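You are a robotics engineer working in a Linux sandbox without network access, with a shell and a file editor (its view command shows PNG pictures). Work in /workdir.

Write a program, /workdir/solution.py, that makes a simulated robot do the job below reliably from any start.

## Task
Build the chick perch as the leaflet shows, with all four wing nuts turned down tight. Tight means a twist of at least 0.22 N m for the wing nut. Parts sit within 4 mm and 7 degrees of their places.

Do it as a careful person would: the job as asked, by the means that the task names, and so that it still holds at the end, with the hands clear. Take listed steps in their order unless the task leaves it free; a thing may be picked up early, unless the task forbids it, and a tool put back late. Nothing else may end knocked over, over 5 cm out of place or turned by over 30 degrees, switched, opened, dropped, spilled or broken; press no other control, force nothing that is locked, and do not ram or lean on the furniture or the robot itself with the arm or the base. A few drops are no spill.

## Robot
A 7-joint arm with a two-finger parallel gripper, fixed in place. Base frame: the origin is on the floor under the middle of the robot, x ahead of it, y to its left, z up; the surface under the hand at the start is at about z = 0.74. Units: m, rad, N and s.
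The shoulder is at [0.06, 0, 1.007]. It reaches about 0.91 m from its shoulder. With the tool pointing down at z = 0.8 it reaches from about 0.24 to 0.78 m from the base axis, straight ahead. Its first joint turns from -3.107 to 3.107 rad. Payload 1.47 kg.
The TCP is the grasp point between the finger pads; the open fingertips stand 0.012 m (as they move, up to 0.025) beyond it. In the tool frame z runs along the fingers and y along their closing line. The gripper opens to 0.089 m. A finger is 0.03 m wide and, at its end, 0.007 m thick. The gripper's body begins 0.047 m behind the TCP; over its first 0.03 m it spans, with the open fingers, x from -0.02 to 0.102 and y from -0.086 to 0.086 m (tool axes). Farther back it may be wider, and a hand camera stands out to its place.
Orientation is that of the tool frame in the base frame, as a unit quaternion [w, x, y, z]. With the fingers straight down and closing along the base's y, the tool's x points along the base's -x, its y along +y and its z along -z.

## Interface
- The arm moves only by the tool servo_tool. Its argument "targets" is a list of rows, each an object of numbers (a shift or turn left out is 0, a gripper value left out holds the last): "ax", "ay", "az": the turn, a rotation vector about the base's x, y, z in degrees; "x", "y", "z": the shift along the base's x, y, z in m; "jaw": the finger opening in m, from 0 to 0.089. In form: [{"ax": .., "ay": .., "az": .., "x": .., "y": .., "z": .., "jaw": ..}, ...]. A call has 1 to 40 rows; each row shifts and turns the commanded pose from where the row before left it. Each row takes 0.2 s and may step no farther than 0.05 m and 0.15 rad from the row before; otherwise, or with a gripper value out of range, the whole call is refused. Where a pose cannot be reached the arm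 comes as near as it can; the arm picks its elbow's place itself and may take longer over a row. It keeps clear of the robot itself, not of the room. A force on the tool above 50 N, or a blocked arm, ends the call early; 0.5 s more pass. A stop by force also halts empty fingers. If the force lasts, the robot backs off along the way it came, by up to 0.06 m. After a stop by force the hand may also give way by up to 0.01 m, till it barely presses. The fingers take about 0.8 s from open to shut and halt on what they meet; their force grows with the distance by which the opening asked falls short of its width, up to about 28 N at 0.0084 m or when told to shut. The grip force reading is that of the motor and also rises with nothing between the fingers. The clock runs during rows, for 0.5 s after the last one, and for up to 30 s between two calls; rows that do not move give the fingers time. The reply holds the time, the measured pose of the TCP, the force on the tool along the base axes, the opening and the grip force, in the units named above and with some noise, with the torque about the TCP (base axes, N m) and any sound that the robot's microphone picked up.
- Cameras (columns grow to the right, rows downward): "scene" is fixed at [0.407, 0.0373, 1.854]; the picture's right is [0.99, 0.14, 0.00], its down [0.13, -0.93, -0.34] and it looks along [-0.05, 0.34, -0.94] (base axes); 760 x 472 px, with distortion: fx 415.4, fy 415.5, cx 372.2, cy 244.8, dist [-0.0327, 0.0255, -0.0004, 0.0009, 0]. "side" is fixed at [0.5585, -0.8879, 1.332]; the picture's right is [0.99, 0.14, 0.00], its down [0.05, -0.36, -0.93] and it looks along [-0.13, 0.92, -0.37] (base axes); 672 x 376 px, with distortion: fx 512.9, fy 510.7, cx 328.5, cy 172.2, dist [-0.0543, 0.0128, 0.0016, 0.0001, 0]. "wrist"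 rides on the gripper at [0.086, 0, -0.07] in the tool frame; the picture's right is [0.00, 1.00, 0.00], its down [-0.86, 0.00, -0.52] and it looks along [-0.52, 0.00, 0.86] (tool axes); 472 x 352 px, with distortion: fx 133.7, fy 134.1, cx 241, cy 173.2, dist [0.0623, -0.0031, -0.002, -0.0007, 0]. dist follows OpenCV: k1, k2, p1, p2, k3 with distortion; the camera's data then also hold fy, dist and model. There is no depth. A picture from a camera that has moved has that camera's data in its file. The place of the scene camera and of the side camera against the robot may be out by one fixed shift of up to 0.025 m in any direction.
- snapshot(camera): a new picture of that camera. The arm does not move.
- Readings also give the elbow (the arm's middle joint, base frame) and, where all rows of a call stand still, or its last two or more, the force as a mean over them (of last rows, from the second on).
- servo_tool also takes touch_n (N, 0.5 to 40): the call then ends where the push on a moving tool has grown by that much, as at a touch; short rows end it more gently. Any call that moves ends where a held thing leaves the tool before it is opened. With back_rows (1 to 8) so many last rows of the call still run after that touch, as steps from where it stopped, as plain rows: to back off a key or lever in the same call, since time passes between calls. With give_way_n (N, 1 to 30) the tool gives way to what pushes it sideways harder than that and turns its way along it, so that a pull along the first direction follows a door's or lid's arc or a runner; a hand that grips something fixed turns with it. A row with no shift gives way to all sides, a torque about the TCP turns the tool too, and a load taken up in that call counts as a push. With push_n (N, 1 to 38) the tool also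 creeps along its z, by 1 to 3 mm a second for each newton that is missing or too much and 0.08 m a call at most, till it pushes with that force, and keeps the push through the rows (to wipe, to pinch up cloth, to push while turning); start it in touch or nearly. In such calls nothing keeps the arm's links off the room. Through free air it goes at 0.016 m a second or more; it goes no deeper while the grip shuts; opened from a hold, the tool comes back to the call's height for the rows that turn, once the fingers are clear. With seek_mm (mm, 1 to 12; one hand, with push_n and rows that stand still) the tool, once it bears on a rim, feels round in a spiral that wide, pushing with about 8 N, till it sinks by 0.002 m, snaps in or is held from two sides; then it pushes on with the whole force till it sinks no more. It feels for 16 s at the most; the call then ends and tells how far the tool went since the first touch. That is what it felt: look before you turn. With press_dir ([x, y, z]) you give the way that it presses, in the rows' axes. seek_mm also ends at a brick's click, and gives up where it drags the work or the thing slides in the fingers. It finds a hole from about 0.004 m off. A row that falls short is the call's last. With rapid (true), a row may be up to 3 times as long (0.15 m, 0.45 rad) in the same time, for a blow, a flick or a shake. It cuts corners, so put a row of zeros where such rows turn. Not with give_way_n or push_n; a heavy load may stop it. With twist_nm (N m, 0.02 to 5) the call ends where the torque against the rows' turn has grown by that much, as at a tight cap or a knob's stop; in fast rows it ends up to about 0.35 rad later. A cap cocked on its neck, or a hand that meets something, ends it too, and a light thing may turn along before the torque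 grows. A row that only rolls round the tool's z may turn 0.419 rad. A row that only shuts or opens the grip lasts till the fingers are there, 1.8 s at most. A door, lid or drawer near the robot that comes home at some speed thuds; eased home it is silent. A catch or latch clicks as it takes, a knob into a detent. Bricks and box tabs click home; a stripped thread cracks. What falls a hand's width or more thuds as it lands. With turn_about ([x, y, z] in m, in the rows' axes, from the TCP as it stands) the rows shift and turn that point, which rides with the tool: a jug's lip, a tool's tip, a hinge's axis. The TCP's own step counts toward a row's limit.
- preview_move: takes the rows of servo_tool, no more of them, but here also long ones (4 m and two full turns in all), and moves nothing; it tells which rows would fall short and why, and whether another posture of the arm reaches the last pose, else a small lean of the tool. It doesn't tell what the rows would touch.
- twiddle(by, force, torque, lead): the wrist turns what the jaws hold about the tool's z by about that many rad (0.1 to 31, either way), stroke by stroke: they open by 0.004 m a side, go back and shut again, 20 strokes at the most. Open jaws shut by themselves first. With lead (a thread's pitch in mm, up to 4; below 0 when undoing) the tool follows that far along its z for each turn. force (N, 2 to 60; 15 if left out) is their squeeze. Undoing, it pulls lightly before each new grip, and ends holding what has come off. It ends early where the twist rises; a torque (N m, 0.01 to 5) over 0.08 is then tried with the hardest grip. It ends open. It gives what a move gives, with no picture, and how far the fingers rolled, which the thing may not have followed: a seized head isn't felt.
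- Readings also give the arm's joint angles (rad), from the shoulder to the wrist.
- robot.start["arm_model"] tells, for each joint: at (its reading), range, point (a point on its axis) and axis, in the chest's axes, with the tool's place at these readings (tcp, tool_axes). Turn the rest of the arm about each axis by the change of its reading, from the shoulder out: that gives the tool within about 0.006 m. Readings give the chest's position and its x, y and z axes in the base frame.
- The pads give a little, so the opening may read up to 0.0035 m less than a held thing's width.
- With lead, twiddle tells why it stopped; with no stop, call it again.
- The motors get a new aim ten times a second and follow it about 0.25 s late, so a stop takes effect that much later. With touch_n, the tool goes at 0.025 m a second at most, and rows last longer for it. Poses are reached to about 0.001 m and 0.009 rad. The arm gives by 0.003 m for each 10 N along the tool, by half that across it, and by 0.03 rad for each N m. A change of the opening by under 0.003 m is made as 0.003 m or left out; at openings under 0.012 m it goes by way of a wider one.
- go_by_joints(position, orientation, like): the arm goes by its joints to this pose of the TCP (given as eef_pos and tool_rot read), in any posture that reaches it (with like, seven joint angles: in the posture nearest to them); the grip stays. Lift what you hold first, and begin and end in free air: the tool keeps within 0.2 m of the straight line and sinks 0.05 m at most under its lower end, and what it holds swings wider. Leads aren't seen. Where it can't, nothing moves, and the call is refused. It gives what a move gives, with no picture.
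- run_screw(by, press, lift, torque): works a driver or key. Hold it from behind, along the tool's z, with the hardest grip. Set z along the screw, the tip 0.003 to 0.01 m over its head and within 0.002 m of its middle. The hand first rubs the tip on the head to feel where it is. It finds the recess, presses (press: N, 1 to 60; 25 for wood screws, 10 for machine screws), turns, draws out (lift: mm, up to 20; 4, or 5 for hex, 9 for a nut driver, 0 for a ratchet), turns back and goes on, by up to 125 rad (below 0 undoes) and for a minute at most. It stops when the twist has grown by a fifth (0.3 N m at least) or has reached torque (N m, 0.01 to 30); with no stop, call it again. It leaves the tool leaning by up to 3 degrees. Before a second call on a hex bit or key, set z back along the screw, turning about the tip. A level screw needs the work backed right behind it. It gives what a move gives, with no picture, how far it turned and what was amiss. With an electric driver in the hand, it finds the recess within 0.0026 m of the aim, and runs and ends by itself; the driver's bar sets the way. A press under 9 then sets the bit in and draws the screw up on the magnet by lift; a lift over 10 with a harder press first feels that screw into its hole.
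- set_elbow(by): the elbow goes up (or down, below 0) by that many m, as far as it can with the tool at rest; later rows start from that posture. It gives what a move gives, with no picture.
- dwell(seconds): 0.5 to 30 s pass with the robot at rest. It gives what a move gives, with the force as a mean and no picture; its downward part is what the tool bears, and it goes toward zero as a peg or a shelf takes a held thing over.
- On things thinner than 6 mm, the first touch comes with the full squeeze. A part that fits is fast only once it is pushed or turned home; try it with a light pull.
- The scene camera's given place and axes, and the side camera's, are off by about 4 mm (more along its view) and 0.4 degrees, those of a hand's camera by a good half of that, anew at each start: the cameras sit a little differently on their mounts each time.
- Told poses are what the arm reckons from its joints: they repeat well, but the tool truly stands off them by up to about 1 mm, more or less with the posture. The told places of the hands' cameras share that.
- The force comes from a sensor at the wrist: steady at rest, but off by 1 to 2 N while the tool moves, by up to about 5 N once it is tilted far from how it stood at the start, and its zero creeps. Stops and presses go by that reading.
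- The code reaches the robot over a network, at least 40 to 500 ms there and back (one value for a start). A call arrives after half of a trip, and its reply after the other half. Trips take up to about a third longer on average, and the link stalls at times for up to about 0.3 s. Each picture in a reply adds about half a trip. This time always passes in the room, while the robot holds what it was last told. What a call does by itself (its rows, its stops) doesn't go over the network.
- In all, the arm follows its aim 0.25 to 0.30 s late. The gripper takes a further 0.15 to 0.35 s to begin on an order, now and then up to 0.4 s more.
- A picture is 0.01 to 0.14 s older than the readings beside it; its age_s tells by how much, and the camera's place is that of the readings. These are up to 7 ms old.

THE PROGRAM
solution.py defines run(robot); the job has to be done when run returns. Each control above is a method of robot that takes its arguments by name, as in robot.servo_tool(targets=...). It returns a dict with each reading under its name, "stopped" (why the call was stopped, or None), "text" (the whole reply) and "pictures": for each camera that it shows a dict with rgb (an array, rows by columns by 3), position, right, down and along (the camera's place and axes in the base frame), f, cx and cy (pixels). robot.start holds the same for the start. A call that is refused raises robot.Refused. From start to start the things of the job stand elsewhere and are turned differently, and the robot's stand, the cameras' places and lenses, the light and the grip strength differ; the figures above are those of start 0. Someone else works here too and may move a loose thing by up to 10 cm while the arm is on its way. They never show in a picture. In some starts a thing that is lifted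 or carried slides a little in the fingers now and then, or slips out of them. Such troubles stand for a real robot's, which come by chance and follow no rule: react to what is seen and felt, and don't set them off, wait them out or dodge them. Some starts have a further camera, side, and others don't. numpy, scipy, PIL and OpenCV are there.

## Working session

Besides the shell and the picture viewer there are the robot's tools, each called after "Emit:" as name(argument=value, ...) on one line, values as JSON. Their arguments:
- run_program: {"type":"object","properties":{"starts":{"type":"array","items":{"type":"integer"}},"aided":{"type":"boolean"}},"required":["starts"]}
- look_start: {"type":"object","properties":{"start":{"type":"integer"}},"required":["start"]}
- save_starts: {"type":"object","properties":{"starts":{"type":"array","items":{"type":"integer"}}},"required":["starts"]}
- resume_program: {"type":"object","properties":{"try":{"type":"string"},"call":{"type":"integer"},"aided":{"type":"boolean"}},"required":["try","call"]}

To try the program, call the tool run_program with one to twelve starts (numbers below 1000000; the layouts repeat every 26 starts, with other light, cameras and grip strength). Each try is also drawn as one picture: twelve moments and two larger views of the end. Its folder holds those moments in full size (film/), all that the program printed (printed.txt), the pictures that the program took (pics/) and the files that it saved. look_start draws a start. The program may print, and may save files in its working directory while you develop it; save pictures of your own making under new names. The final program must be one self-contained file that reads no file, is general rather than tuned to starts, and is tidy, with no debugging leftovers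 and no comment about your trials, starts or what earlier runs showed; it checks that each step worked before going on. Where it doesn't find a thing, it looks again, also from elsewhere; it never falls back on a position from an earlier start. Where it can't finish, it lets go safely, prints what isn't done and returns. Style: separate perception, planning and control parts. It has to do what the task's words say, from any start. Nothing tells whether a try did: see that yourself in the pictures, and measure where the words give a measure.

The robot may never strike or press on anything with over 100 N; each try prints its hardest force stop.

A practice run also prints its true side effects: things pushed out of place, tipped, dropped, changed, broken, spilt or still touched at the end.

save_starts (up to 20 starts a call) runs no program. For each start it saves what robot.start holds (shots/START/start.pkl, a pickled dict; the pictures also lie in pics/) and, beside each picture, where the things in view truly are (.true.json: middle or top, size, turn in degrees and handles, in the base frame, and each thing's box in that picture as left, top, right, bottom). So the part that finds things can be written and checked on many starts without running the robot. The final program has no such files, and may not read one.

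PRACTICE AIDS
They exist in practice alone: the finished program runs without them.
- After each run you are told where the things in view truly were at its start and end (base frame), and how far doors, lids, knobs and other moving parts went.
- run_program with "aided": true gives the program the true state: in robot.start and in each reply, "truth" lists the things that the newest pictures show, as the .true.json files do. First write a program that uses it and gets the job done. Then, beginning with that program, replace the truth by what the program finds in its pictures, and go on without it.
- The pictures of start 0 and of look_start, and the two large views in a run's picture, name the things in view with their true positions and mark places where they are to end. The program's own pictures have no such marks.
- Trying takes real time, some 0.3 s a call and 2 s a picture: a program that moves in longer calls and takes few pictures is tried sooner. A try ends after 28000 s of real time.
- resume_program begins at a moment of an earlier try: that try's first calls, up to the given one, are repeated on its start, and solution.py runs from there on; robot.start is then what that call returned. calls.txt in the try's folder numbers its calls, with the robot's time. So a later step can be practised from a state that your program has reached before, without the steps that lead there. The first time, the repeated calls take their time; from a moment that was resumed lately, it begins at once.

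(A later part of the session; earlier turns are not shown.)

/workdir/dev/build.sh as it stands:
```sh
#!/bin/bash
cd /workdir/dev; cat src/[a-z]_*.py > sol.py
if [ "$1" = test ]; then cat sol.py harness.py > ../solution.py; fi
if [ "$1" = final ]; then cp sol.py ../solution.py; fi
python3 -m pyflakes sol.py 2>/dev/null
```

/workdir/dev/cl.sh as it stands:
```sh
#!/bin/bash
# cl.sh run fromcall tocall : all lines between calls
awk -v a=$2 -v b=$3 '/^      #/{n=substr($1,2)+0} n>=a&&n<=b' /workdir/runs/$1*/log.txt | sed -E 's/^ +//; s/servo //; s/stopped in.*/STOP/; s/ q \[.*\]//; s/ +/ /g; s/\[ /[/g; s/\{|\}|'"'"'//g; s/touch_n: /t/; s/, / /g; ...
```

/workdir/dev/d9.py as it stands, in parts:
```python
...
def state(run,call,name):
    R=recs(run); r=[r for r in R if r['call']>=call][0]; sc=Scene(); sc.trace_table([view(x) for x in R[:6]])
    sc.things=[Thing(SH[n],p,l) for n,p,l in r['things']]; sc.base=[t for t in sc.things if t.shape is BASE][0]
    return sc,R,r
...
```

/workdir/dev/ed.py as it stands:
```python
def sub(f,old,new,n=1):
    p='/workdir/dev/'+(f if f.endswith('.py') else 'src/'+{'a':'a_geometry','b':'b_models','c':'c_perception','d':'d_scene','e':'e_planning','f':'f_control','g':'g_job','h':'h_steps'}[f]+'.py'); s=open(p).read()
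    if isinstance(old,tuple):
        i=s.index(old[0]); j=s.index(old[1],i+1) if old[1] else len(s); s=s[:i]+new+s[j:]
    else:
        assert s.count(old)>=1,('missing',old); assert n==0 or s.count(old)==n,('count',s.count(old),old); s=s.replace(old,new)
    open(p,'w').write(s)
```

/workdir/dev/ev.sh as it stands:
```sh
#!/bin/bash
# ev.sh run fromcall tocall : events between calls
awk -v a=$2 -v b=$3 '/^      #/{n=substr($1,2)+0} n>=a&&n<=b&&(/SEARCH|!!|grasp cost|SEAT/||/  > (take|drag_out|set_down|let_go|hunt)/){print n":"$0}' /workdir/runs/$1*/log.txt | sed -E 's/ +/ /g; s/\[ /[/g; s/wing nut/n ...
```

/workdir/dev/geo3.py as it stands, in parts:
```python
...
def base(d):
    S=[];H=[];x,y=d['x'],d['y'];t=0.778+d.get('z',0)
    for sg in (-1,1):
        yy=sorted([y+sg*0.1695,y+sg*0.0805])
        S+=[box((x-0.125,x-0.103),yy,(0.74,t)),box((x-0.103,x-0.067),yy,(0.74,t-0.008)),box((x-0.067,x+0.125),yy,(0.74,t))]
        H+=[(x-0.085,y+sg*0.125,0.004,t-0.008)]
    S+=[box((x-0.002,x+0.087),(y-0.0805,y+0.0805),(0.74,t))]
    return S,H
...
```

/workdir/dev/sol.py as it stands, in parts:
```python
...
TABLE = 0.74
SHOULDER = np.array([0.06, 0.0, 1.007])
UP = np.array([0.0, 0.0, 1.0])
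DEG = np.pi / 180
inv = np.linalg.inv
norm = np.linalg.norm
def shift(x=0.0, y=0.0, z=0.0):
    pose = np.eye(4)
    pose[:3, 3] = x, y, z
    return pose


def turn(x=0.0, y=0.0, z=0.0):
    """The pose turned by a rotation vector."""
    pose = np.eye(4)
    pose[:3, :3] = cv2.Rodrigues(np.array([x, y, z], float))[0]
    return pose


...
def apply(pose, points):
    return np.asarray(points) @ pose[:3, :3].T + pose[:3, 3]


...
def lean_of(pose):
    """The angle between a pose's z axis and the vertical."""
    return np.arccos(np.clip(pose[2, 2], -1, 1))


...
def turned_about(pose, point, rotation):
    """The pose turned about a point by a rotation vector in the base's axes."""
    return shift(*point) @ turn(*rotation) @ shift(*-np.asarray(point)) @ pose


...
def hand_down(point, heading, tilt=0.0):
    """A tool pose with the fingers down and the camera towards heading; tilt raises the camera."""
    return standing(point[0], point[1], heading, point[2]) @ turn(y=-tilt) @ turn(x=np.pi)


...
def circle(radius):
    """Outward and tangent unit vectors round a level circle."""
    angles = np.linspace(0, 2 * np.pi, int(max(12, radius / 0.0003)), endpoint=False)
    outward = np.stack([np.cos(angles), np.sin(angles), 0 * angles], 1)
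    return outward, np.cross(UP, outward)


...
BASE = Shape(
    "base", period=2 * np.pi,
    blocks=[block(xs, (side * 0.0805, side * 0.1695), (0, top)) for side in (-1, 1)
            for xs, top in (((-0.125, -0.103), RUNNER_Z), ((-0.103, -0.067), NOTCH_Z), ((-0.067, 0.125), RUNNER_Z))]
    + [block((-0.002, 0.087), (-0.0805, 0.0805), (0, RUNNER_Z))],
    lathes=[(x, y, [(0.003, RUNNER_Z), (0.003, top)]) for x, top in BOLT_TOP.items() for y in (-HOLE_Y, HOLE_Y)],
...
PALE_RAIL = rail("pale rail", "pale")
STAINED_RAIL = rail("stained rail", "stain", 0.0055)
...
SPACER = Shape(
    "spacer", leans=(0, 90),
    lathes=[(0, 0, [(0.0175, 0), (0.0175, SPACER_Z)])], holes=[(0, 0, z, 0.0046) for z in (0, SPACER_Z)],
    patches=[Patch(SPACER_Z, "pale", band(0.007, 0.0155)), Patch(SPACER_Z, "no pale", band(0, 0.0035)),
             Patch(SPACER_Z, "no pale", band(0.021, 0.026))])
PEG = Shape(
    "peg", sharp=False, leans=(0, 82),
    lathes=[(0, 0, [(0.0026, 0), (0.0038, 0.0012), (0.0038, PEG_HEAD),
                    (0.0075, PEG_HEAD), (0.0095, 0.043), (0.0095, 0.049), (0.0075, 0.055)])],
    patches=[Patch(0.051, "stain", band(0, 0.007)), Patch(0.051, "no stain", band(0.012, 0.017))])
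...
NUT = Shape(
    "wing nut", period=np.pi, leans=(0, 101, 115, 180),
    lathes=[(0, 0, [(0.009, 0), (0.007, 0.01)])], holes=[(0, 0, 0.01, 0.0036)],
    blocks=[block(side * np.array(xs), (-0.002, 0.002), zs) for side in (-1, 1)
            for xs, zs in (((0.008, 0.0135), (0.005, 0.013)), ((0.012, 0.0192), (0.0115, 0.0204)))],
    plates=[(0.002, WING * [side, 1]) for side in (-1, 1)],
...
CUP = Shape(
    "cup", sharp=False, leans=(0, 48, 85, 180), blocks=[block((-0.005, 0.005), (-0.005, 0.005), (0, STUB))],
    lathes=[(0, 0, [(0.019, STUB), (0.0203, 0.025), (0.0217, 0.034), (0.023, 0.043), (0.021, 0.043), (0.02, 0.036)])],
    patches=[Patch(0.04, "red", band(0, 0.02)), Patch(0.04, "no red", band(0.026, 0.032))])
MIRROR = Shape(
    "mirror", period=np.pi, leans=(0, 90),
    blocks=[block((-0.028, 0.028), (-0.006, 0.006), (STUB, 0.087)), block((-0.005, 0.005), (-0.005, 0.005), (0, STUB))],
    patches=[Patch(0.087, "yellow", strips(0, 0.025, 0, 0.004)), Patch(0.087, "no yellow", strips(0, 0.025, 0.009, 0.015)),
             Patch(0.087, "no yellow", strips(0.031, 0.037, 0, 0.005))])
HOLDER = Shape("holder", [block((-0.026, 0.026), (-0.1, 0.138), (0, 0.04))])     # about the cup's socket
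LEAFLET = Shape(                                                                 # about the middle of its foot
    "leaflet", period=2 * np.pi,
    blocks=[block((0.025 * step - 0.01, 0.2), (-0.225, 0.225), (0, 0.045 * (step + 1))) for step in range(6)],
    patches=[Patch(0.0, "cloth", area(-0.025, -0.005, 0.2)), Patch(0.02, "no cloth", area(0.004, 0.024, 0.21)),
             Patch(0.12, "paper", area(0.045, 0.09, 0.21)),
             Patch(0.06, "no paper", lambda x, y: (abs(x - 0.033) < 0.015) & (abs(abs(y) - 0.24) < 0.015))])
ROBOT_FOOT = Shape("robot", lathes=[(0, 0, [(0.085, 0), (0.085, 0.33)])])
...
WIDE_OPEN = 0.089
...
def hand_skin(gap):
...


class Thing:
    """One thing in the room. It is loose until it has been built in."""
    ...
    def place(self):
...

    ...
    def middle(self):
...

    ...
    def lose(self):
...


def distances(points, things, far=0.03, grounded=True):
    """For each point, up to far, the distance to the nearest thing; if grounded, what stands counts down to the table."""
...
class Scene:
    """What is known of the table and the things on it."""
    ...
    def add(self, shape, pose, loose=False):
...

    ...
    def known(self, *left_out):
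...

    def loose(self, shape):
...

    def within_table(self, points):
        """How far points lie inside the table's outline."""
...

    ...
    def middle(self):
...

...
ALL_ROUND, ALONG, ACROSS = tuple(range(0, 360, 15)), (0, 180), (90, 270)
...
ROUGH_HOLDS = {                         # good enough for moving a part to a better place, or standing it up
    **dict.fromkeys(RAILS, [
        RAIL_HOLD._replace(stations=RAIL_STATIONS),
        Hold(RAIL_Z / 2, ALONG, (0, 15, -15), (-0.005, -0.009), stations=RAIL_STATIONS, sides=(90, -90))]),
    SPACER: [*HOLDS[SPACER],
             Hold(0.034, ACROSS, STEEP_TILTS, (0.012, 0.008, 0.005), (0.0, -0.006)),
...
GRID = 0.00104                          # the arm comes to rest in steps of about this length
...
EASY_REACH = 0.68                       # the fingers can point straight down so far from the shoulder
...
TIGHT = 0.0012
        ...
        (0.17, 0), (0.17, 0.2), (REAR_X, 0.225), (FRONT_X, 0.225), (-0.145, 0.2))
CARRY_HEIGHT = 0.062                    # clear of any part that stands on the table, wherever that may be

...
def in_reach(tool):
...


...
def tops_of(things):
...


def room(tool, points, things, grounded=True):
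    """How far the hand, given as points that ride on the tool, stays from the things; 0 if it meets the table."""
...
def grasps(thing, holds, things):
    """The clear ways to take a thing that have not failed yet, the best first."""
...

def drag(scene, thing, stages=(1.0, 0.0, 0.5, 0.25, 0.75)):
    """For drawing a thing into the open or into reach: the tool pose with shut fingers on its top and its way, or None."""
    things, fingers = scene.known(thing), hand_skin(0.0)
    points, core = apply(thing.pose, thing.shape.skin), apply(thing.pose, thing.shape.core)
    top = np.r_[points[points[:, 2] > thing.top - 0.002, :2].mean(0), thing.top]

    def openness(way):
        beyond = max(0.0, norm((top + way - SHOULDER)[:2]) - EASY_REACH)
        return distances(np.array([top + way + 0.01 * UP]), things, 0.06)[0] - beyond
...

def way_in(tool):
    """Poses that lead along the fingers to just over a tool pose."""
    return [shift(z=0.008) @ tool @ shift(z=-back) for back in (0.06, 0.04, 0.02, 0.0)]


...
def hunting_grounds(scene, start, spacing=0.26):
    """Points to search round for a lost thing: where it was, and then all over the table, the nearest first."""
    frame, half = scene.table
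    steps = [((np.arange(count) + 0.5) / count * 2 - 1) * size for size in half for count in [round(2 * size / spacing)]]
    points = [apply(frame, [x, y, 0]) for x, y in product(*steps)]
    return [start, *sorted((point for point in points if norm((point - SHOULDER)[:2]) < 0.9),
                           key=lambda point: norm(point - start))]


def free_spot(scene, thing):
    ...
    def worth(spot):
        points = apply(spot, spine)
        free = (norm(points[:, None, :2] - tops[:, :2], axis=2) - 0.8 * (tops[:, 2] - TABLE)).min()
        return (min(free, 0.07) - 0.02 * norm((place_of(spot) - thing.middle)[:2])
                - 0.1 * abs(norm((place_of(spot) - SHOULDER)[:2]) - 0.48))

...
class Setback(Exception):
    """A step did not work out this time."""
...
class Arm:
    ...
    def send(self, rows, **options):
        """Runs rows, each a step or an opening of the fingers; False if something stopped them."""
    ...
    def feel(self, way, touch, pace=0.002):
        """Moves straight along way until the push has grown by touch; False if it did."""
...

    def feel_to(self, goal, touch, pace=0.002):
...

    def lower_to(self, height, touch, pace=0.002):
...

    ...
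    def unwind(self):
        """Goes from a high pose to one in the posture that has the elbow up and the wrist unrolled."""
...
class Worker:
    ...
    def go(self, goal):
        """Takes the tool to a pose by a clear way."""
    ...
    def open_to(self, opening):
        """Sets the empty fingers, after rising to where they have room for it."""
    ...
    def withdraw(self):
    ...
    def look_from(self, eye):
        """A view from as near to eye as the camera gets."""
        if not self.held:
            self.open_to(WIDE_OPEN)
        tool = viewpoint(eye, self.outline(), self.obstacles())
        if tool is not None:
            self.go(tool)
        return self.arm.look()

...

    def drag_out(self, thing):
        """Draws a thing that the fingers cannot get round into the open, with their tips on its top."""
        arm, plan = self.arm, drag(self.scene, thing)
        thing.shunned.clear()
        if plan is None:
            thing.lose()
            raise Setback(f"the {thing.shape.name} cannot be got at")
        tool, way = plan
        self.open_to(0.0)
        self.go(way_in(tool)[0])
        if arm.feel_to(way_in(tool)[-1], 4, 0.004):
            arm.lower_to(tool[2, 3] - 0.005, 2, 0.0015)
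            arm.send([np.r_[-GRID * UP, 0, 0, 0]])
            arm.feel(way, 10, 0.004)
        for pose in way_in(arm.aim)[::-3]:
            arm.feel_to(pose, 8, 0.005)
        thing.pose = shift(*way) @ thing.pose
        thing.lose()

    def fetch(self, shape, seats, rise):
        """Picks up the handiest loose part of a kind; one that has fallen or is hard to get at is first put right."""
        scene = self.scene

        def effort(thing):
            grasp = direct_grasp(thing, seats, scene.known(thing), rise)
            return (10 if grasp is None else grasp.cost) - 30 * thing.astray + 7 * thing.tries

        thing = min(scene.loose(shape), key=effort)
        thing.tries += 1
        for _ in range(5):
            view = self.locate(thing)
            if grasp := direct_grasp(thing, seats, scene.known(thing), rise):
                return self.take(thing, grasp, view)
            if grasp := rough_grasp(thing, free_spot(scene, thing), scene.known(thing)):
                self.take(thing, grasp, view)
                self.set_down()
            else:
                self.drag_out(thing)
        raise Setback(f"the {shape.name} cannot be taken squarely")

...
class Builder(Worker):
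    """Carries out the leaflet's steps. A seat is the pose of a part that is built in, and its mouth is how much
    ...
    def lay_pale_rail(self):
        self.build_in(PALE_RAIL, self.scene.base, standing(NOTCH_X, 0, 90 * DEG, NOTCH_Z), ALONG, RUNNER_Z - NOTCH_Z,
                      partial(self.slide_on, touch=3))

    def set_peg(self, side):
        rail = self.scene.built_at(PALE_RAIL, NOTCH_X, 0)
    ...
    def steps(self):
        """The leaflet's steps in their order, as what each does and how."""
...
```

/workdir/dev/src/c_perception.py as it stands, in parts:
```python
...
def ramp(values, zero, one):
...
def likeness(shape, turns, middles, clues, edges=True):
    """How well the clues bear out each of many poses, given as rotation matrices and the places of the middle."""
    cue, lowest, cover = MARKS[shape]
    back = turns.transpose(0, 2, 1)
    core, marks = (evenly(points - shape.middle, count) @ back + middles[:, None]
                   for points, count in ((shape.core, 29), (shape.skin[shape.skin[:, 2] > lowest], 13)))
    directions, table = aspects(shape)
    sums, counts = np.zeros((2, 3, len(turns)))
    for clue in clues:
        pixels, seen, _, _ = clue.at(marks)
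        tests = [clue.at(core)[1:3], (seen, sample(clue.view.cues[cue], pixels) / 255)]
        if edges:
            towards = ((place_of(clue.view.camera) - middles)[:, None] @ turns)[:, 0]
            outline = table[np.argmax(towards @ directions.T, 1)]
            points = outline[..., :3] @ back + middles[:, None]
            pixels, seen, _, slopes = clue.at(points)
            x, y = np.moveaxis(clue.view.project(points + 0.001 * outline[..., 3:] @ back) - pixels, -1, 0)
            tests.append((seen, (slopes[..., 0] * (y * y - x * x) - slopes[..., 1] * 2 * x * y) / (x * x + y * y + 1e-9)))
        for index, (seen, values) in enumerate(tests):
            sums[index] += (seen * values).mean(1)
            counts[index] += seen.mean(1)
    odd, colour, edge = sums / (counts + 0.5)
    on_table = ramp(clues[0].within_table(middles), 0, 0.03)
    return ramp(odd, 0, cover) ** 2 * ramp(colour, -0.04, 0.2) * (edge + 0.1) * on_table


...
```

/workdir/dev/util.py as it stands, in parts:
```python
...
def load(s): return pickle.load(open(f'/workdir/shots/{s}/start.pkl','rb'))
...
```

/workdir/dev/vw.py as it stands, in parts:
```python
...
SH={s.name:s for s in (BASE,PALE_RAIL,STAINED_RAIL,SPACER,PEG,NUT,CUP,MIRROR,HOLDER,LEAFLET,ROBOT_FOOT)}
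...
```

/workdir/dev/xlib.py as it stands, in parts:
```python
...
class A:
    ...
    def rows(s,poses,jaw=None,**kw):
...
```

```bash
cd /workdir/dev; cat > /tmp/e1.py <<'E'
import sys; sys.path.insert(0,'/workdir/dev')
from ed import sub
sub('h',"partial(self.slide_on, touch=3))\n\n    def set_peg","partial(self.slide_on, touch=3, near=0.0015))\n\n    def set_peg")
sub('e',("def drag(scene","def way_in("),'''def ways_to_slide(scene, thing):
    """The free ways by which a thing comes farther into the open or into reach, the best first."""
    things, core = scene.known(thing), apply(thing.pose, thing.shape.core)

    def openness(way):
        beyond = max(0.0, norm((thing.middle + way - SHOULDER)[:2]) - EASY_REACH)
        return distances(np.r_[thing.middle[:2], thing.top + 0.01][None] + way, things, 0.06)[0] - beyond

    def passable(way):
        swept = np.vstack([core + stage * way + 0.002 * UP for stage in STAGES])
        return scene.within_table(thing.middle + way) > 0.05 and distances(swept, things, grounded=False).min() > 0

    ways = (length * turn(z=bearing * DEG)[:3, 0] for length, bearing in product((0.06, 0.035), ALL_ROUND))
    return sorted((way for way in ways if openness(way) > openness(0 * UP) + 0.004 and passable(way)), key=openness)[::-1]


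def finger_stances():
    """Turns of the tool, the steepest first, each with the points of its shut fingertips that are the lowest."""
    stances = []
    for tilt, lean, heading in product((0, 12, -12, 25, -25, 40, -40, 52, -52), (0, 20, -20, 40, -40), ALL_ROUND):
        tool = hand_down((0, 0, 0), heading * DEG) @ turn(x=lean * DEG) @ turn(y=tilt * DEG)
        if tool[2, 2] < -0.55:
            fingers = apply(tool, hand_skin(0.0))
            stances.append((tool, fingers[fingers[:, 2] < fingers[:, 2].min() + 0.012]))
    return sorted(stances, key=lambda stance: stance[0][2, 2])


def behind(points, way, tool, tips):
    """The tool, moved so that its fingertips stand just behind some points and just over the lowest of them."""
    axes = turn(z=np.arctan2(way[1], way[0]))[:3, :3]
    points, tips = points @ axes, tips @ axes
    return shift(*axes @ [points[:, 0].min() - tips[:, 0].max() - 0.004, points[:, 1].mean() - tips[:, 1].mean(),
                          points[:, 2].min() - tips[:, 2].min() + 0.003]) @ tool


def on_top(points, _, tool, tips):
    """The tool, moved so that its fingertips rest on the highest of some points."""
    top, tip = (rows[abs(rows[:, 2] - end) < 0.002].mean(0) for rows, end in ((points, points[:, 2].max()),
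                                                                              (tips, tips[:, 2].min())))
    return shift(*top - tip) @ tool


def drag(scene, thing):
    """For sliding a thing with shut fingers: their pose, their way and whether they press on it; or None."""
    things, fingers = scene.known(thing), hand_skin(0.0)
    points, stances = apply(thing.pose, thing.shape.skin), finger_stances()

    def clear(poses, obstacles, grounded=False):
        return all(in_reach(pose) and room(pose, fingers, obstacles, grounded) > 2 * TIGHT for pose in poses)

    @lru_cache(maxsize=None)
    def accessible(entries, past_it):
        outer, *inner = way_in(tool := np.reshape(entries, (4, 4)))
        return clear([tool, *inner[::-1]], things + [thing] * past_it) and clear([outer], things, grounded=True)

    for placing, way, stance in product((behind, on_top), ways_to_slide(scene, thing), stances):
        tool = placing(points, way, *stance)
        if (accessible(tuple(tool.flat), placing is behind)
                and clear((shift(*stage * way) @ tool for stage in STAGES), things)
                and accessible(tuple((shift(*way) @ tool).flat), False)):
            return tool, way, placing is on_top
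    return None


''')
sub('e',"CARRY_HEIGHT = ","STAGES = (1.0, 0.0, 0.5, 0.25, 0.75)    # the shares of a way at which it is checked\nCARRY_HEIGHT = ")
sub('g',("    def drag_out","    def fetch"),'''    def drag_out(self, thing):
        """Slides a thing that the fingers cannot get round into the open."""
        arm, plan = self.arm, drag(self.scene, thing)
        thing.shunned.clear()
        if plan is None:
            thing.lose()
            raise Setback(f"the {thing.shape.name} cannot be got at")
        tool, way, pressing = plan
        self.open_to(0.0)
        self.go(way_in(tool)[0])
        if arm.feel_to(way_in(tool)[-1], 4, 0.004):
            touched = not arm.lower_to(tool[2, 3] - 0.005 * pressing, 2, 0.0015)
            if touched:
                arm.send([np.r_[(-1 if pressing else 2) * GRID * UP, 0, 0, 0]])
            arm.feel(way, 10 if pressing else 4, 0.004)
        for pose in way_in(arm.aim)[::-3]:
            arm.feel_to(pose, 8, 0.005)
        thing.pose = shift(*way) @ thing.pose
        thing.lose()

''')
sub('g','''        if not self.held:
            self.open_to(WIDE_OPEN)
        tool = viewpoint''','''        if not self.held:
            self.open_to(WIDE_OPEN)
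            if abs(self.arm.joints[2]) > 0.8:           # the upper arm has wound itself round
                self.withdraw()
                self.arm.unwind()
        tool = viewpoint''')
sub('c',"    on_table = ramp(clues[0].within_table(middles), 0, 0.03)\n","    on_table = ramp(clues[0].within_table(middles), 0, 0.03) * (norm((middles - SHOULDER)[:, :2], axis=1) < FULL_REACH)\n")
sub('a',"UP = np.array","FULL_REACH = 0.9                        # nothing on the table farther than this from the shoulder can be got at\nUP = np.array")
sub('e',"if norm((point - SHOULDER)[:2]) < 0.9)","if norm((point - SHOULDER)[:2]) < FULL_REACH)")
E
python3 /tmp/e1.py && ./build.sh && cat > d9b.py <<'E'
from d9 import *
def show(sc,th):
    t0=time.time(); p=drag(sc,th); B=inv(sc.base.pose)
    print(th.shape.name,apply(B,th.middle).round(3),None if p is None else ('axis',(B[:3,:3]@p[0][:3,2]).round(2),'x',(B[:3,:3]@p[0][:3,0]).round(2),'way',(B[:3,:3]@p[1]).round(3),'press' if p[2] else 'sweep'),'%.0fs'%(time.time()-t0),flush=True)
for run,call in (('030_start168',1121),('027_start161',782),('027_start162',740)):
    sc,R,r=state(run,call,'wing nut'); th=[t for t in sc.loose(NUT) if lean_of(t.pose)>1][0]; show(sc,th)
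for key,name,p,e,things,table in pickle.load(open('found.pkl','rb')):
    if key in '2/5 13/6 13/7 13/9 18/6 18/10'.split():
        sc=Scene(); sc.table=table; sc.things=[Thing(SH[n],q,l) for n,q,l in things]; th=sc.add(SH[name],p,True); sc.base=[t for t in sc.things if t.shape is BASE][0]; show(sc,th)
E
OMP_NUM_THREADS=1 timeout 560 python3 d9b.py
```

```text
python3.13: can't open file '/workdir/dev/d9b.py': [Errno 2] No such file or directory
```

```bash
cd /workdir/dev; sed -i 's/^python3 -m pyflakes.*/true/' build.sh; cat > d9b.py <<'E'
from d9 import *
def show(sc,th):
    t0=time.time(); p=drag(sc,th); B=inv(sc.base.pose)
    print(th.shape.name,apply(B,th.middle).round(3),None if p is None else ('axis',(B[:3,:3]@p[0][:3,2]).round(2),'x',(B[:3,:3]@p[0][:3,0]).round(2),'way',(B[:3,:3]@p[1]).round(3),'press' if p[2] else 'sweep'),'%.0fs'%(time.time()-t0),flush=True)
for run,call in (('030_start168',1121),('027_start161',782),('027_start162',740)):
    sc,R,r=state(run,call,'wing nut'); th=[t for t in sc.loose(NUT) if lean_of(t.pose)>1][0]; show(sc,th)
for key,name,p,e,things,table in pickle.load(open('found.pkl','rb')):
    if key in '2/5 13/6 13/7 13/9 18/6 18/10'.split():
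        sc=Scene(); sc.table=table; sc.things=[Thing(SH[n],q,l) for n,q,l in things]; th=sc.add(SH[name],p,True); sc.base=[t for t in sc.things if t.shape is BASE][0]; show(sc,th)
E
OMP_NUM_THREADS=1 timeout 560 python3 d9b.py
```

```text
wing nut [ 0.165 -0.047  0.008] ('axis', array([ 0.,  0., -1.]), 'x', array([ 0.87, -0.5 ,  0.  ]), 'way', array([-0.009,  0.034,  0.   ]), 'sweep') 0s
wing nut [-0.019 -0.15   0.046] None 79s
wing nut [0.057 0.102 0.045] None 26s
wing nut [ 0.046 -0.243  0.006] ('axis', array([-0.,  0., -1.]), 'x', array([ 0.71, -0.71, -0.  ]), 'way', array([-0.009,  0.034,  0.   ]), 'sweep') 7s
mirror [ 0.289 -0.031  0.005] ('axis', array([ 0.41,  0.33, -0.85]), 'x', array([-0.09, -0.91, -0.4 ]), 'way', array([-0.06, -0.  ,  0.  ]), 'sweep') 0s
peg [-0.002  0.179  0.008] ('axis', array([-0.  ,  0.21, -0.98]), 'x', array([-0.  ,  0.98,  0.21]), 'way', array([-0.03 ,  0.017,  0.   ]), 'press') 30s
wing nut [ 0.068 -0.189  0.008] None 0s
wing nut [0.104 0.051 0.007] ('axis', array([ 0.15, -0.15, -0.98]), 'x', array([ 0.69, -0.69,  0.21]), 'way', array([ 0.052, -0.03 ,  0.   ]), 'press') 28s
mirror [ 0.177 -0.272  0.017] ('axis', array([ 0.,  0., -1.]), 'x', array([ 0.71, -0.71, -0.  ]), 'way', array([ 0.  , -0.06, -0.  ]), 'sweep') 0s
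```

```bash
cd /workdir/dev; cat > /tmp/e1.py <<'E'
import sys; sys.path.insert(0,'/workdir/dev')
from ed import sub
sub('e',"STAGES = (1.0, 0.0, 0.5, 0.25, 0.75)    # the shares of a way at which it is checked\n","")
sub('e',("def ways_to_slide","def finger_stances"),'''def elbow_room(points, tops):
    """How much room the hand has, as far as it matters, to lean to any side round some points among the tops of things."""
    rises = tops[:, 2] - points[:, 2].min()
    return (norm(points[:, None, :2] - tops[:, :2], axis=2) - 0.8 * rises)[:, rises > 0.005].min(initial=0.07)


def stages(way):
    """Shifts closely spaced along a way, from its end back to its start."""
    return [shift(*share * way) for share in np.linspace(1, 0, int(norm(way) / 0.014) + 2)]


def ways_to_slide(scene, thing):
    """The free ways by which a thing comes farther into the open or into reach, the best first."""
    things, core = scene.known(thing), apply(thing.pose, thing.shape.core)
    tops, foot = tops_of(things), np.r_[thing.middle[:2], core[:, 2].min()]

    def worth(way):
        beyond = max(0.0, norm((foot + way - SHOULDER)[:2]) - EASY_REACH)
        return elbow_room((foot + way)[None], tops) - beyond - 0.1 * norm(way)

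    def passable(way):
        swept = np.vstack([apply(stage, core) for stage in stages(way)]) + 0.002 * UP
        return scene.within_table(foot + way) > 0.05 and distances(swept, things, grounded=False).min() > 0

    ways = (length * turn(z=bearing * DEG)[:3, 0] for length, bearing in product((0.035, 0.06, 0.1, 0.15), ALL_ROUND))
    return sorted((way for way in ways if worth(way) > worth(0 * UP) and passable(way)), key=worth, reverse=True)


''')
sub('e',"clear((shift(*stage * way) @ tool for stage in STAGES), things)","clear((stage @ tool for stage in stages(way)), things)")
sub('e','''        points = apply(spot, spine)
        free = (norm(points[:, None, :2] - tops[:, :2], axis=2) - 0.8 * (tops[:, 2] - TABLE)).min()
        return (min(free, 0.07) - 0.02''','''        return (elbow_room(apply(spot, spine), tops) - 0.02''')
E
python3 /tmp/e1.py; ./build.sh; OMP_NUM_THREADS=1 timeout 570 python3 d9b.py
```

```text
wing nut [ 0.165 -0.047  0.008] None 0s
wing nut [-0.019 -0.15   0.046] ('axis', array([-0.45,  0.45, -0.77]), 'x', array([ 0.54, -0.54, -0.64]), 'way', array([ 0.03 , -0.018,  0.   ]), 'sweep') 71s
wing nut [0.057 0.102 0.045] None 70s
wing nut [ 0.046 -0.243  0.006] ('axis', array([-0.,  0., -1.]), 'x', array([ 0.71, -0.71, -0.  ]), 'way', array([-0.009, -0.034, -0.   ]), 'sweep') 3s
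mirror [ 0.289 -0.031  0.005] ('axis', array([ 0.41,  0.33, -0.85]), 'x', array([-0.09, -0.91, -0.4 ]), 'way', array([-0.1, -0. ,  0. ]), 'sweep') 1s
peg [-0.002  0.179  0.008] ('axis', array([-0.  ,  0.21, -0.98]), 'x', array([-0.  ,  0.98,  0.21]), 'way', array([-0.097,  0.026,  0.   ]), 'press') 37s
wing nut [ 0.068 -0.189  0.008] ('axis', array([-0., -0., -1.]), 'x', array([ 1.,  0., -0.]), 'way', array([ 0.15,  0.  , -0.  ]), 'press') 7s
wing nut [0.104 0.051 0.007] ('axis', array([ 0.15, -0.15, -0.98]), 'x', array([ 0.69, -0.69,  0.21]), 'way', array([ 0.071, -0.071, -0.   ]), 'press') 35s
mirror [ 0.177 -0.272  0.017] ('axis', array([ 0.,  0., -1.]), 'x', array([ 0.71, -0.71, -0.  ]), 'way', array([ 0.009, -0.034, -0.   ]), 'sweep') 0s
```

```bash
cd /workdir/dev; cat > d13.py <<'E'
from d9 import *
sc,R,r=state('030_start168',1121,'wing nut'); th=[t for t in sc.loose(NUT) if lean_of(t.pose)>1][0]
things=sc.known(th); tops=tops_of(things); c=th.middle; S=1500; W=700
px=lambda p: np.round(np.stack([(p[...,0]-c[0])*S+W/2, W/2-(p[...,1]-c[1])*S],-1)).astype(np.int32)
img=np.zeros((W,W,3),np.uint8)
for i in range(0,W,10):
  for j in range(0,W,10):
    p=np.array([[c[0]+(i+5-W/2)/S,c[1]-(j+5-W/2)/S,TABLE+0.002]]); w=elbow_room(p,tops)-max(0,norm((p[0]-SHOULDER)[:2])-EASY_REACH)
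    img[j:j+10,i:i+10]=np.clip(128+w*1800,0,255) if sc.within_table(p[0])>0.05 else (80,0,0)
for t in things+[th]:
    for s in t.shape.skins: cv2.polylines(img,[cv2.convexHull(px(apply(t.pose,s)))],True,(0,0,255) if t is th else (0,200,0),1)
cv2.circle(img,tuple(px(SHOULDER).tolist()),int(EASY_REACH*S),(0,255,255),1)
cv2.imwrite('/workdir/v/a.png',img); print(c, [ (t.shape.name,t.place.round(3)) for t in things if t.shape is LEAFLET])
E
OMP_NUM_THREADS=1 python3 d13.py
```

```text
[0.5132083  0.51836015 0.7473538 ] [('leaflet', array([0.373, 0.76 , 0.74 ]))]
```

View /workdir/v/a.png

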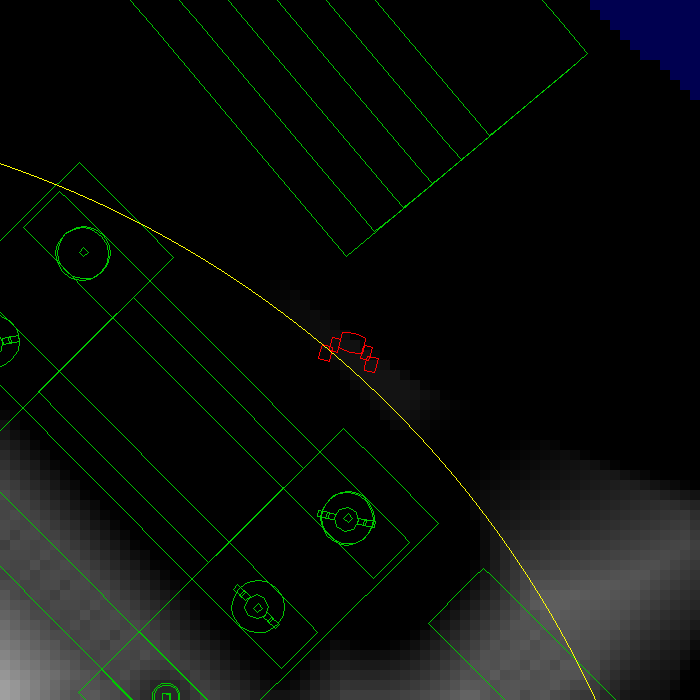

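```bash
cd /workdir/dev; cat > d14.py <<'E'
from d9 import *
sc,R,r=state('030_start168',1121,'wing nut'); th=[t for t in sc.loose(NUT) if lean_of(t.pose)>1][0]
things=sc.known(th); th.pose=shift(*(np.array([0.5129,0.5534,0.7476])-th.middle))@th.pose; B=sc.base.pose; c=apply(inv(B),th.middle); print(c)
t0=time.time()
for x in (0.22,0.205,0.19,0.175,0.16,0.145):
    row=''
    for y in np.arange(-0.14,0.101,0.03):
        p=apply(B,[x,y,c[2]]); n=0
        for tw in (0,60,120):
            t=Thing(NUT,shift(*(p-th.middle))@turned_about(th.pose,th.middle,[0,0,tw*DEG]))
            n+= next(grasps(t,ROUGH_HOLDS[NUT],things),None) is not None
        row+=' %d'%n
    print(x,row,'%.0fs'%(time.time()-t0),flush=True)
E
OMP_NUM_THREADS=1 timeout 570 python3 d14.py
```

```text
[ 0.18930946 -0.02171826  0.00825427]
0.22  3 3 3 3 0 0 0 0 0 4s
0.205  3 3 3 2 1 0 0 0 0 9s
0.19  3 3 3 2 1 0 0 0 0 13s
0.175  3 3 3 3 2 1 0 0 0 20s
0.16  3 3 3 2 1 1 0 0 0 26s
0.145  0 0 0 0 0 0 0 0 0 34s
```

```bash
cd /workdir/dev; cat > /tmp/e1.py <<'E'
import sys; sys.path.insert(0,'/workdir/dev')
from ed import sub
sub('e',("def ways_to_slide","def finger_stances"),'''def ways_to_slide(scene, thing):
    """The free ways by which a thing comes to where it can be taken, or at least nearer to that, the best first."""
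    things, core = scene.known(thing), apply(thing.pose, thing.shape.core)
    tops, foot = tops_of(things), np.r_[thing.middle[:2], core[:, 2].min()]

    def passable(way):
        swept = np.vstack([apply(stage, core) for stage in stages(way)]) + 0.002 * UP
        return scene.within_table(foot + way) > 0.05 and distances(swept, things, grounded=False).min() > 0

    def openness(way):
        beyond = max(0.0, norm((foot + way - SHOULDER)[:2]) - EASY_REACH)
        return elbow_room((foot + way)[None], tops) - beyond - 0.1 * norm(way)

    def worth(way):
        """It may turn as it slides, so each of several turns in which it could be taken counts."""
        ends = (Thing(thing.shape, shift(*way) @ turned_about(thing.pose, foot, twist * UP)) for twist in (-1, 0, 1))
        return sum(any(grasps(end, ROUGH_HOLDS[end.shape], things)) for end in ends) + openness(way) - openness(0 * UP)

    ways = (length * turn(z=bearing * DEG)[:3, 0] for length, bearing in product((0.035, 0.06, 0.1), ALL_ROUND))
    rated = sorted(((worth(way), way) for way in ways if passable(way)), key=lambda pair: -pair[0])
    return [way for value, way in rated if value > 0]


''')
E
python3 /tmp/e1.py; ./build.sh; sed -i "s/\[0\]; show(sc,th)$/[0]\n    if call==1121: th.pose=shift(*(np.array([0.5129,0.5534,0.7476])-th.middle))@th.pose\n    show(sc,th)/" d9b.py; sed -n 5,14p d9b.py
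```

```text
for run,call in (('030_start168',1121),('027_start161',782),('027_start162',740)):
    sc,R,r=state(run,call,'wing nut'); th=[t for t in sc.loose(NUT) if lean_of(t.pose)>1][0]
    if call==1121: th.pose=shift(*(np.array([0.5129,0.5534,0.7476])-th.middle))@th.pose
    show(sc,th)
for key,name,p,e,things,table in pickle.load(open('found.pkl','rb')):
    if key in '2/5 13/6 13/7 13/9 18/6 18/10'.split():
        sc=Scene(); sc.table=table; sc.things=[Thing(SH[n],q,l) for n,q,l in things]; th=sc.add(SH[name],p,True); sc.base=[t for t in sc.things if t.shape is BASE][0]
    if call==1121: th.pose=shift(*(np.array([0.5129,0.5534,0.7476])-th.middle))@th.pose
    show(sc,th)
```

```bash
cd /workdir/dev; head -11 d9b.py > x && mv x d9b.py && echo "        show(sc,th)" >> d9b.py; OMP_NUM_THREADS=1 timeout 575 python3 d9b.py
```

```text
wing nut [ 0.189 -0.022  0.008] ('axis', array([ 0.08,  0.69, -0.72]), 'x', array([-0.41,  0.68,  0.6 ]), 'way', array([ 0. , -0.1, -0. ]), 'sweep') 40s
wing nut [-0.019 -0.15   0.046] ('axis', array([-0.45,  0.45, -0.77]), 'x', array([ 0.54, -0.54, -0.64]), 'way', array([ 0.03 , -0.018,  0.   ]), 'sweep') 106s
wing nut [0.057 0.102 0.045] None 132s
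wing nut [ 0.046 -0.243  0.006] ('axis', array([-0.,  0., -1.]), 'x', array([ 0.71, -0.71, -0.  ]), 'way', array([-0.026, -0.097, -0.   ]), 'sweep') 29s
mirror [ 0.289 -0.031  0.005] ('axis', array([ 0.41,  0.33, -0.85]), 'x', array([-0.09, -0.91, -0.4 ]), 'way', array([-0.1, -0. ,  0. ]), 'sweep') 6s
peg [-0.002  0.179  0.008] ('axis', array([-0.  ,  0.21, -0.98]), 'x', array([-0.  ,  0.98,  0.21]), 'way', array([-0.097,  0.026,  0.   ]), 'press') 68s
wing nut [ 0.068 -0.189  0.008] ('axis', array([-0., -0., -1.]), 'x', array([ 1.,  0., -0.]), 'way', array([ 0.1,  0. , -0. ]), 'press') 9s
wing nut [0.104 0.051 0.007] ('axis', array([ 0.15, -0.15, -0.98]), 'x', array([ 0.69, -0.69,  0.21]), 'way', array([ 0.071, -0.071, -0.   ]), 'press') 50s
mirror [ 0.177 -0.272  0.017] ('axis', array([ 0.,  0., -1.]), 'x', array([ 0.71, -0.71, -0.  ]), 'way', array([0.015, 0.058, 0.   ]), 'sweep') 5s
```

```bash
cd /workdir/dev; head -5 vw.py; mkdir -p /tmp/old && cat src_bak5/[a-z]_*.py > /tmp/old/sol.py && cp vw.py d9.py found.pkl /tmp/old/ && cd /tmp/old && sed -i 's#/workdir/dev#/tmp/old#' vw.py && OMP_NUM_THREADS=1 timeout 500 python3 d9.py
```

```text
from vis import *
import glob,sys
SH={s.name:s for s in (BASE,PALE_RAIL,STAINED_RAIL,SPACER,PEG,NUT,CUP,MIRROR,HOLDER,LEAFLET,ROBOT_FOOT)}
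def recs(run):
    f=open(glob.glob(f'/workdir/runs/{run}*/views.pkl')[0],'rb'); out=[]Traceback (most recent call last):
  File "/tmp/old/d9.py", line 1, in <module>
    from vw import *
  File "/tmp/old/vw.py", line 1, in <module>
    from vis import *
ModuleNotFoundError: No module named 'vis'
```

```bash
cd /workdir/dev; head -4 vis.py; cp vis.py /tmp/old/; cd /tmp/old; sed -i 's#/workdir/dev#/tmp/old#' vis.py; OMP_NUM_THREADS=1 timeout 500 python3 d9.py
```

```text
from util import survey,SS,save,loadpic
from sol import *
import pickle
def mosaic(V,z,B,xr,yr,cell):Traceback (most recent call last):
  File "/tmp/old/d9.py", line 1, in <module>
    from vw import *
  File "/tmp/old/vw.py", line 1, in <module>
    from vis import *
  File "/tmp/old/vis.py", line 1, in <module>
    from util import survey,SS,save,loadpic
ModuleNotFoundError: No module named 'util'
```

```bash
cd /workdir/dev; cp util.py /tmp/old/; cd /tmp/old; sed -i 's#/workdir/dev#/tmp/old#' util.py; OMP_NUM_THREADS=1 timeout 500 python3 d9.py
```

```text
wing nut [-0.019 -0.15   0.046] None 4s
wing nut [0.057 0.102 0.045] None 5s
wing nut [ 0.046 -0.243  0.006] ('axis', array([-0.,  0., -1.]), 'x', array([ 0.71, -0.71, -0.  ]), 'way', array([-0.025,  0.025,  0.   ])) 6s
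mirror [ 0.289 -0.031  0.005] ('axis', array([ 0.24, -0.24, -0.94]), 'x', array([-0.71, -0.71,  0.  ]), 'way', array([-0.06, -0.  ,  0.  ])) 3s
peg [-0.002  0.179  0.008] ('axis', array([-0., -0., -1.]), 'x', array([-0.71,  0.71,  0.  ]), 'way', array([-0.03 ,  0.017,  0.   ])) 5s
wing nut [ 0.068 -0.189  0.008] None 3s
wing nut [0.104 0.051 0.007] ('axis', array([ 0.,  0., -1.]), 'x', array([ 0.71, -0.71, -0.  ]), 'way', array([ 0.052, -0.03 ,  0.   ])) 4s
mirror [ 0.177 -0.272  0.017] ('axis', array([ 0.,  0., -1.]), 'x', array([ 0.71, -0.71, -0.  ]), 'way', array([-0.015, -0.058, -0.   ])) 4s
0.0 0.0
```

```bash
cd /workdir/dev; cat > mkres.py <<'E'
# mkres.py RUN CALL STEP : test build that goes on from a recorded state
from d9 import *
run,call,step=sys.argv[1],int(sys.argv[2]),int(sys.argv[3])
sc,R,r=state(run,call,''); assert r['call']==call, r['call']
code=open('sol.py').read()+open('harness.py').read()+f'''
_T={[(n,p.tolist(),l) for n,p,l in r['things']]!r}
_b3=Builder.__init__
def _b4(self, robot):
    _b3(self, robot); SH={{s.name:s for s in (BASE,PALE_RAIL,STAINED_RAIL,SPACER,PEG,NUT,CUP,MIRROR,HOLDER,LEAFLET,ROBOT_FOOT)}}
    sc=self.scene; sc.things=[Thing(SH[n],np.array(p),l) for n,p,l in _T]; sc.base=[t for t in sc.things if t.shape is BASE][0]
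    sc.table=(np.array({sc.table[0].tolist()!r}),np.array({sc.table[1].tolist()!r})); self.arm.mount=np.array({r['mount'].tolist()!r})
    for t in sc.things:
        if t.loose and lean_of(t.pose)>0.3: t.lose()
Builder.__init__=_b4
_st=Builder.steps
Builder.steps=lambda self: list(_st(self))[{step}:]
'''
open('/workdir/solution.py','w').write(code)
print([(n,l,round(lean_of(p)/DEG)) for n,p,l in r['things'] if l], list(Builder.steps(type('X',(Builder,),{'__init__':lambda s:None})()))[step][0])
E
grep -n "> screw_nut" /workdir/runs/030_start168/log.txt | head -8; grep "view " /workdir/runs/030_start168/log.txt | awk '{n=substr($3,2)+0} n>440&&n<620' | tr -d '\n' | sed 's/ \+view//g' | cut -c1-600; ./ev.sh 030_start168 300 700 | head -30
```

```text
642:  > screw_nut    t=823
671:  > screw_nut    t=865
797:  > screw_nut    t=1117
880:  > screw_nut    t=1278
960:  > screw_nut    t=1424
1014:  > screw_nut    t=1511
1174:  > screw_nut    t=1909
1323:  > screw_nut    t=2291
 123 #447 124 #450 125 #455 126 #468 127 #471 128 #474 129 #480 130 #487 131 #490 132 #498 133 #501 134 #507 135 #521 136 #524 137 #527 138 #533 139 #541 140 #544 141 #550 142 #552 143 #558 144 #571 145 #574 146 #577 147 #582 148 #589 149 #592 150 #604 151 #606 152 #608 153 #610 154 #612 155 #614 156 #616 157 #618
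310: > let_go t=720
312: SEAT spacer 0.53 at [336.4 584. 846. ] lean 0 off [0.1 -0.3 0.9] 1 err[-0.6 -1. 1. ] yaw0.0 tilt0
312: grasp cost 0.1 open 50 lean 0
312: grasp cost 0.2 open 50 lean 0
315: grasp cost 0.1 open 50 lean 0
315: > take rail t=731
333: > let_go t=768
335: SEAT rail 0.78 at [363.7 435.2 831.3] lean 0 off [-0.5 0.5 -0.5] 1 err[0.7 -1.8 -0.7] yaw-0.5 tilt0
335: grasp cost 0.2 open 50 lean 0
338: grasp cost 0.2 open 50 lean 0
338: > take rail t=779
356: > let_go t=819
358: SEAT rail 0.73 at [424.8 495. 876. ] lean 0 off [0.3 0.3 -1. ] 1 err[0.8 -1. -1. ] yaw-0.3 tilt0
358: grasp cost 0.1 open 32 lean 0
361: grasp cost 0.1 open 32 lean 0
361: > take nut t=832
371:!! SETBACK the nut slipped out of the fingers
375: > hunt nut t=865
384: SEARCH nut 0.09 at [600.7 62.9 750.2] lean 0 err[-1.3 -1.1 0.2] yaw-0.2 tilt0
394: SEARCH nut 0.09 at [600.7 63.1 750.2] lean 0 err[-1.3 -0.9 0.2] yaw0.3 tilt0
404: SEARCH nut 0.17 at [303.6 367.6 798.2] lean 180 notruth
414: SEARCH nut 0.18 at [270.6 536.3 850.6] lean 101 notruth
424: SEARCH nut 0.33 at [596.6 69.1 752.6] lean 43 err[-5.4 5.1 2.6] yaw49.3 tilt0
434: SEARCH nut 0.66 at [600.7 63. 750.3] lean 0 err[-1.3 -1. 0.3] yaw0.7 tilt0
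436: grasp cost 0.1 open 32 lean 0
436: > take nut t=1010
454: SEAT nut 0.89 at [451. 346.2 857.3] lean 0 off [-0.6 -0.2 0. ] 1 err[-1. -0.8 1.3] yaw0.7 tilt0
467: SEAT nut 0.78 at [450.8 347.1 852.1] lean 0 off [-0.8 0.8 0.7] 1 err[-1.2 0.1 0.1] yaw-0.4 tilt0
470: grasp cost 2.3 open 54 lean 30
470: > take nut t=1126
```

```bash
cd /workdir/dev; ./ev.sh 030_start168 560 720 | head -20; ./cl.sh 030_start168 360 385 | cut -c1-120
```

```text
570: SEAT nut 0.80 at [510.5 405.9 897.2] lean 0 off [-1.3 -0.8 0.6] 1 err[-1.5 -0.1 0.2] yaw-1.7 tilt0
573: grasp cost 1.2 open 14 lean 0
573: > take nut t=1434
580: > set_down t=1452
584: > let_go t=1466
588: grasp cost 0.0 open 32 lean 0
588: > take nut t=1475
598:!! SETBACK the nut slipped out of the fingers
602: > hunt nut t=1511
611: SEARCH nut 0.64 at [510.6 557.1 747.8] lean 100 err[-0.4 -0.9 0.8] yaw-0.8 tilt101
621: SEARCH nut 0.63 at [510.5 557.3 747.3] lean 101 err[-0.5 -0.7 0.3] yaw-0.8 tilt101
623: > drag_out nut t=1575
632: > hunt nut t=1604
642: SEARCH nut 0.67 at [510.2 557.2 747.3] lean 101 err[-0.8 -0.8 0.3] yaw-0.4 tilt101
644: > drag_out nut t=1647
653: > hunt nut t=1676
664: SEARCH nut 0.67 at [510.4 557.4 747.5] lean 101 err[-0.6 -0.6 0.5] yaw-1.4 tilt101
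666: > drag_out nut t=1720
675: > hunt nut t=1748
685: SEARCH nut 0.66 at [510.6 557.2 747.6] lean 101 err[-0.4 -0.8 0.6] yaw-1.1 tilt101
#360 1 [0 0 0 0] [0.089] -> [403.7 516.5 919.3] F [-0.67 -0.36 -0.05] T [0.04 -0.11 -0.04] g 0.0883 
#361 27 [125.7 -494.2 -111.3 -131.7] -> [529.4 21.9 807.8] F [-0.47 -0.26 0.11] T [-0.01 -0.12 -0.03] g 0.0883 
view 89 #362
fit wing nut 1 score 0.94 moved [-0.2 0.8 0 ] [0 0 -4.2] err[-1.7 -0.8 0 ] yaw0.2 tilt0
spot wing nut [0.45]
grasp cost 0.1 open 32 lean 0
> take wing nut t=832
#363 1 [0 0 0 0] [0.032] -> [529.5 21.9 808. ] F [-0.73 0.0 0.02] T [-0.03 -0.12 -0.04] g 0.0325 
#364 20 [71.9 2.8 -15.5 -64.2] -> [601.1 24.8 792.9] F [-0.5 0.07 -0.19] T [-0.01 -0.11 -0.03] g 0.0325 
view 90 #365
fit wing nut 2 score 0.85 moved [0.4 -0.3 0.1] [0 0 -0.1] err[-1.6 -0.3 0.1] yaw0.1 tilt0
fit wing nut 1 score 0.83 moved [0.1 -0.2 0.1] [0 0 0] err[-1.4 -0.1 0.2] yaw0.1 tilt0
#366 2 [0.1 0.5 0 -0.1] -> [601.8 25.9 792.9] F [-0.8 0.1 0.1] T [-0.02 -0.15 -0.03] g 0.0325 
#367 9 [0 0 -24.8 0 ] t4 -> [601.2 25.5 767.9] F [-1.1 0.0 0.1] T [-0.01 -0.18 -0.02] g 0.0325 
#368 1 [0 0 0 0] [0.0] -> [601. 25.5 767. ] F [-0.98 -0.09 0.1] T [0.02 -0.17 -0.02] g 0.0163 
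#369 6 [0 0 25.4 0 ] t8 -> [600.6 26.3 793.1] F [-1.0 0.2 -0.2] T [-0.03 -0.17 -0.03] g 0.0163 
> present base t=848
#370 40 [-100.2 330.3 136.3 253.4] -> [599.3 83.3 828.9] F [-1.1 -0.8 -0.2] T [0.11 -0.16 -0.04] g 0.0 STOP
#371 3 [0 0 0 0] -> [599.4 83.4 828.8] F [-0.61 -0.14 -0.16] T [0.02 -0.11 -0.03] g 0.0 
!! SETBACK the wing nut slipped out of the fingers
> recover t=853
#372 10 [0 0 40 0] t6 -> [599. 82.7 868.8] F [-0.7 -0.4 -0.1] T [0.04 -0.12 -0.03] g 0.0 
#373 20 [-163.2 -25.7 220.6 28.3] -> [435.6 57.9 1089.2] F [-0.98 -0.31 -0.16] T [0.0 -0.15 -0.03] g 0.0 
#374 2 [0 0 0.8 0 ] [0.089] -> [435.9 57.8 1090.4] F [-0.9 0.0 -0.3] T [-0.02 -0.16 -0.03] g 0.0887 
#375 go_by 0 [0 0 0 0] position: [0.4553 0.0607 1.09] orientation: [np.float64(6.1054e-17) np.float64(0.9970) np.float64
> screw_nut t=865
> fetch wing nut t=865
> locate wing nut t=865
> hunt wing nut t=865
#376 20 [72.3 11.8 -235.6 0.2] -> [527.3 73.1 854.3] F [-0.46 -0.47 -0.37] T [0.03 -0.1 -0.03] g 0.0887 
view 91 #377
#378 6 [104.6 15.8 0 0 ] -> [632.1 88.5 854. ] F [-0.66 -0.08 -0.19] T [-0.02 -0.15 -0.04] g 0.0887 
view 92 #379
#380 6 [-117.3 75. 0 11. ] -> [514.5 163.6 854. ] F [-0.98 0.23 0.03] T [0.02 -0.09 -0.04] g 0.0887 
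view 93 #381
#382 6 [-91.8 -107.2 0 -11. ] -> [422.8 56.4 854. ] F [-1.19 -0.18 -0.23] T [-0.02 -0.13 -0.04] g 0.0887 
view 94 #383
#384 6 [119.9 -74.6 0 -11. ] -> [542.4 -18.2 854. ] F [-0.17 -0.34 -0.27] T [-0.04 -0.11 -0.04] g 0.0887 
view 95 #385
spot wing nut [0.34]
SEARCH wing nut score 0.09 at [600.7 62.9 750.2] lean 0 err[-1.3 -1.1 0.2] yaw-0.2 tilt0
```

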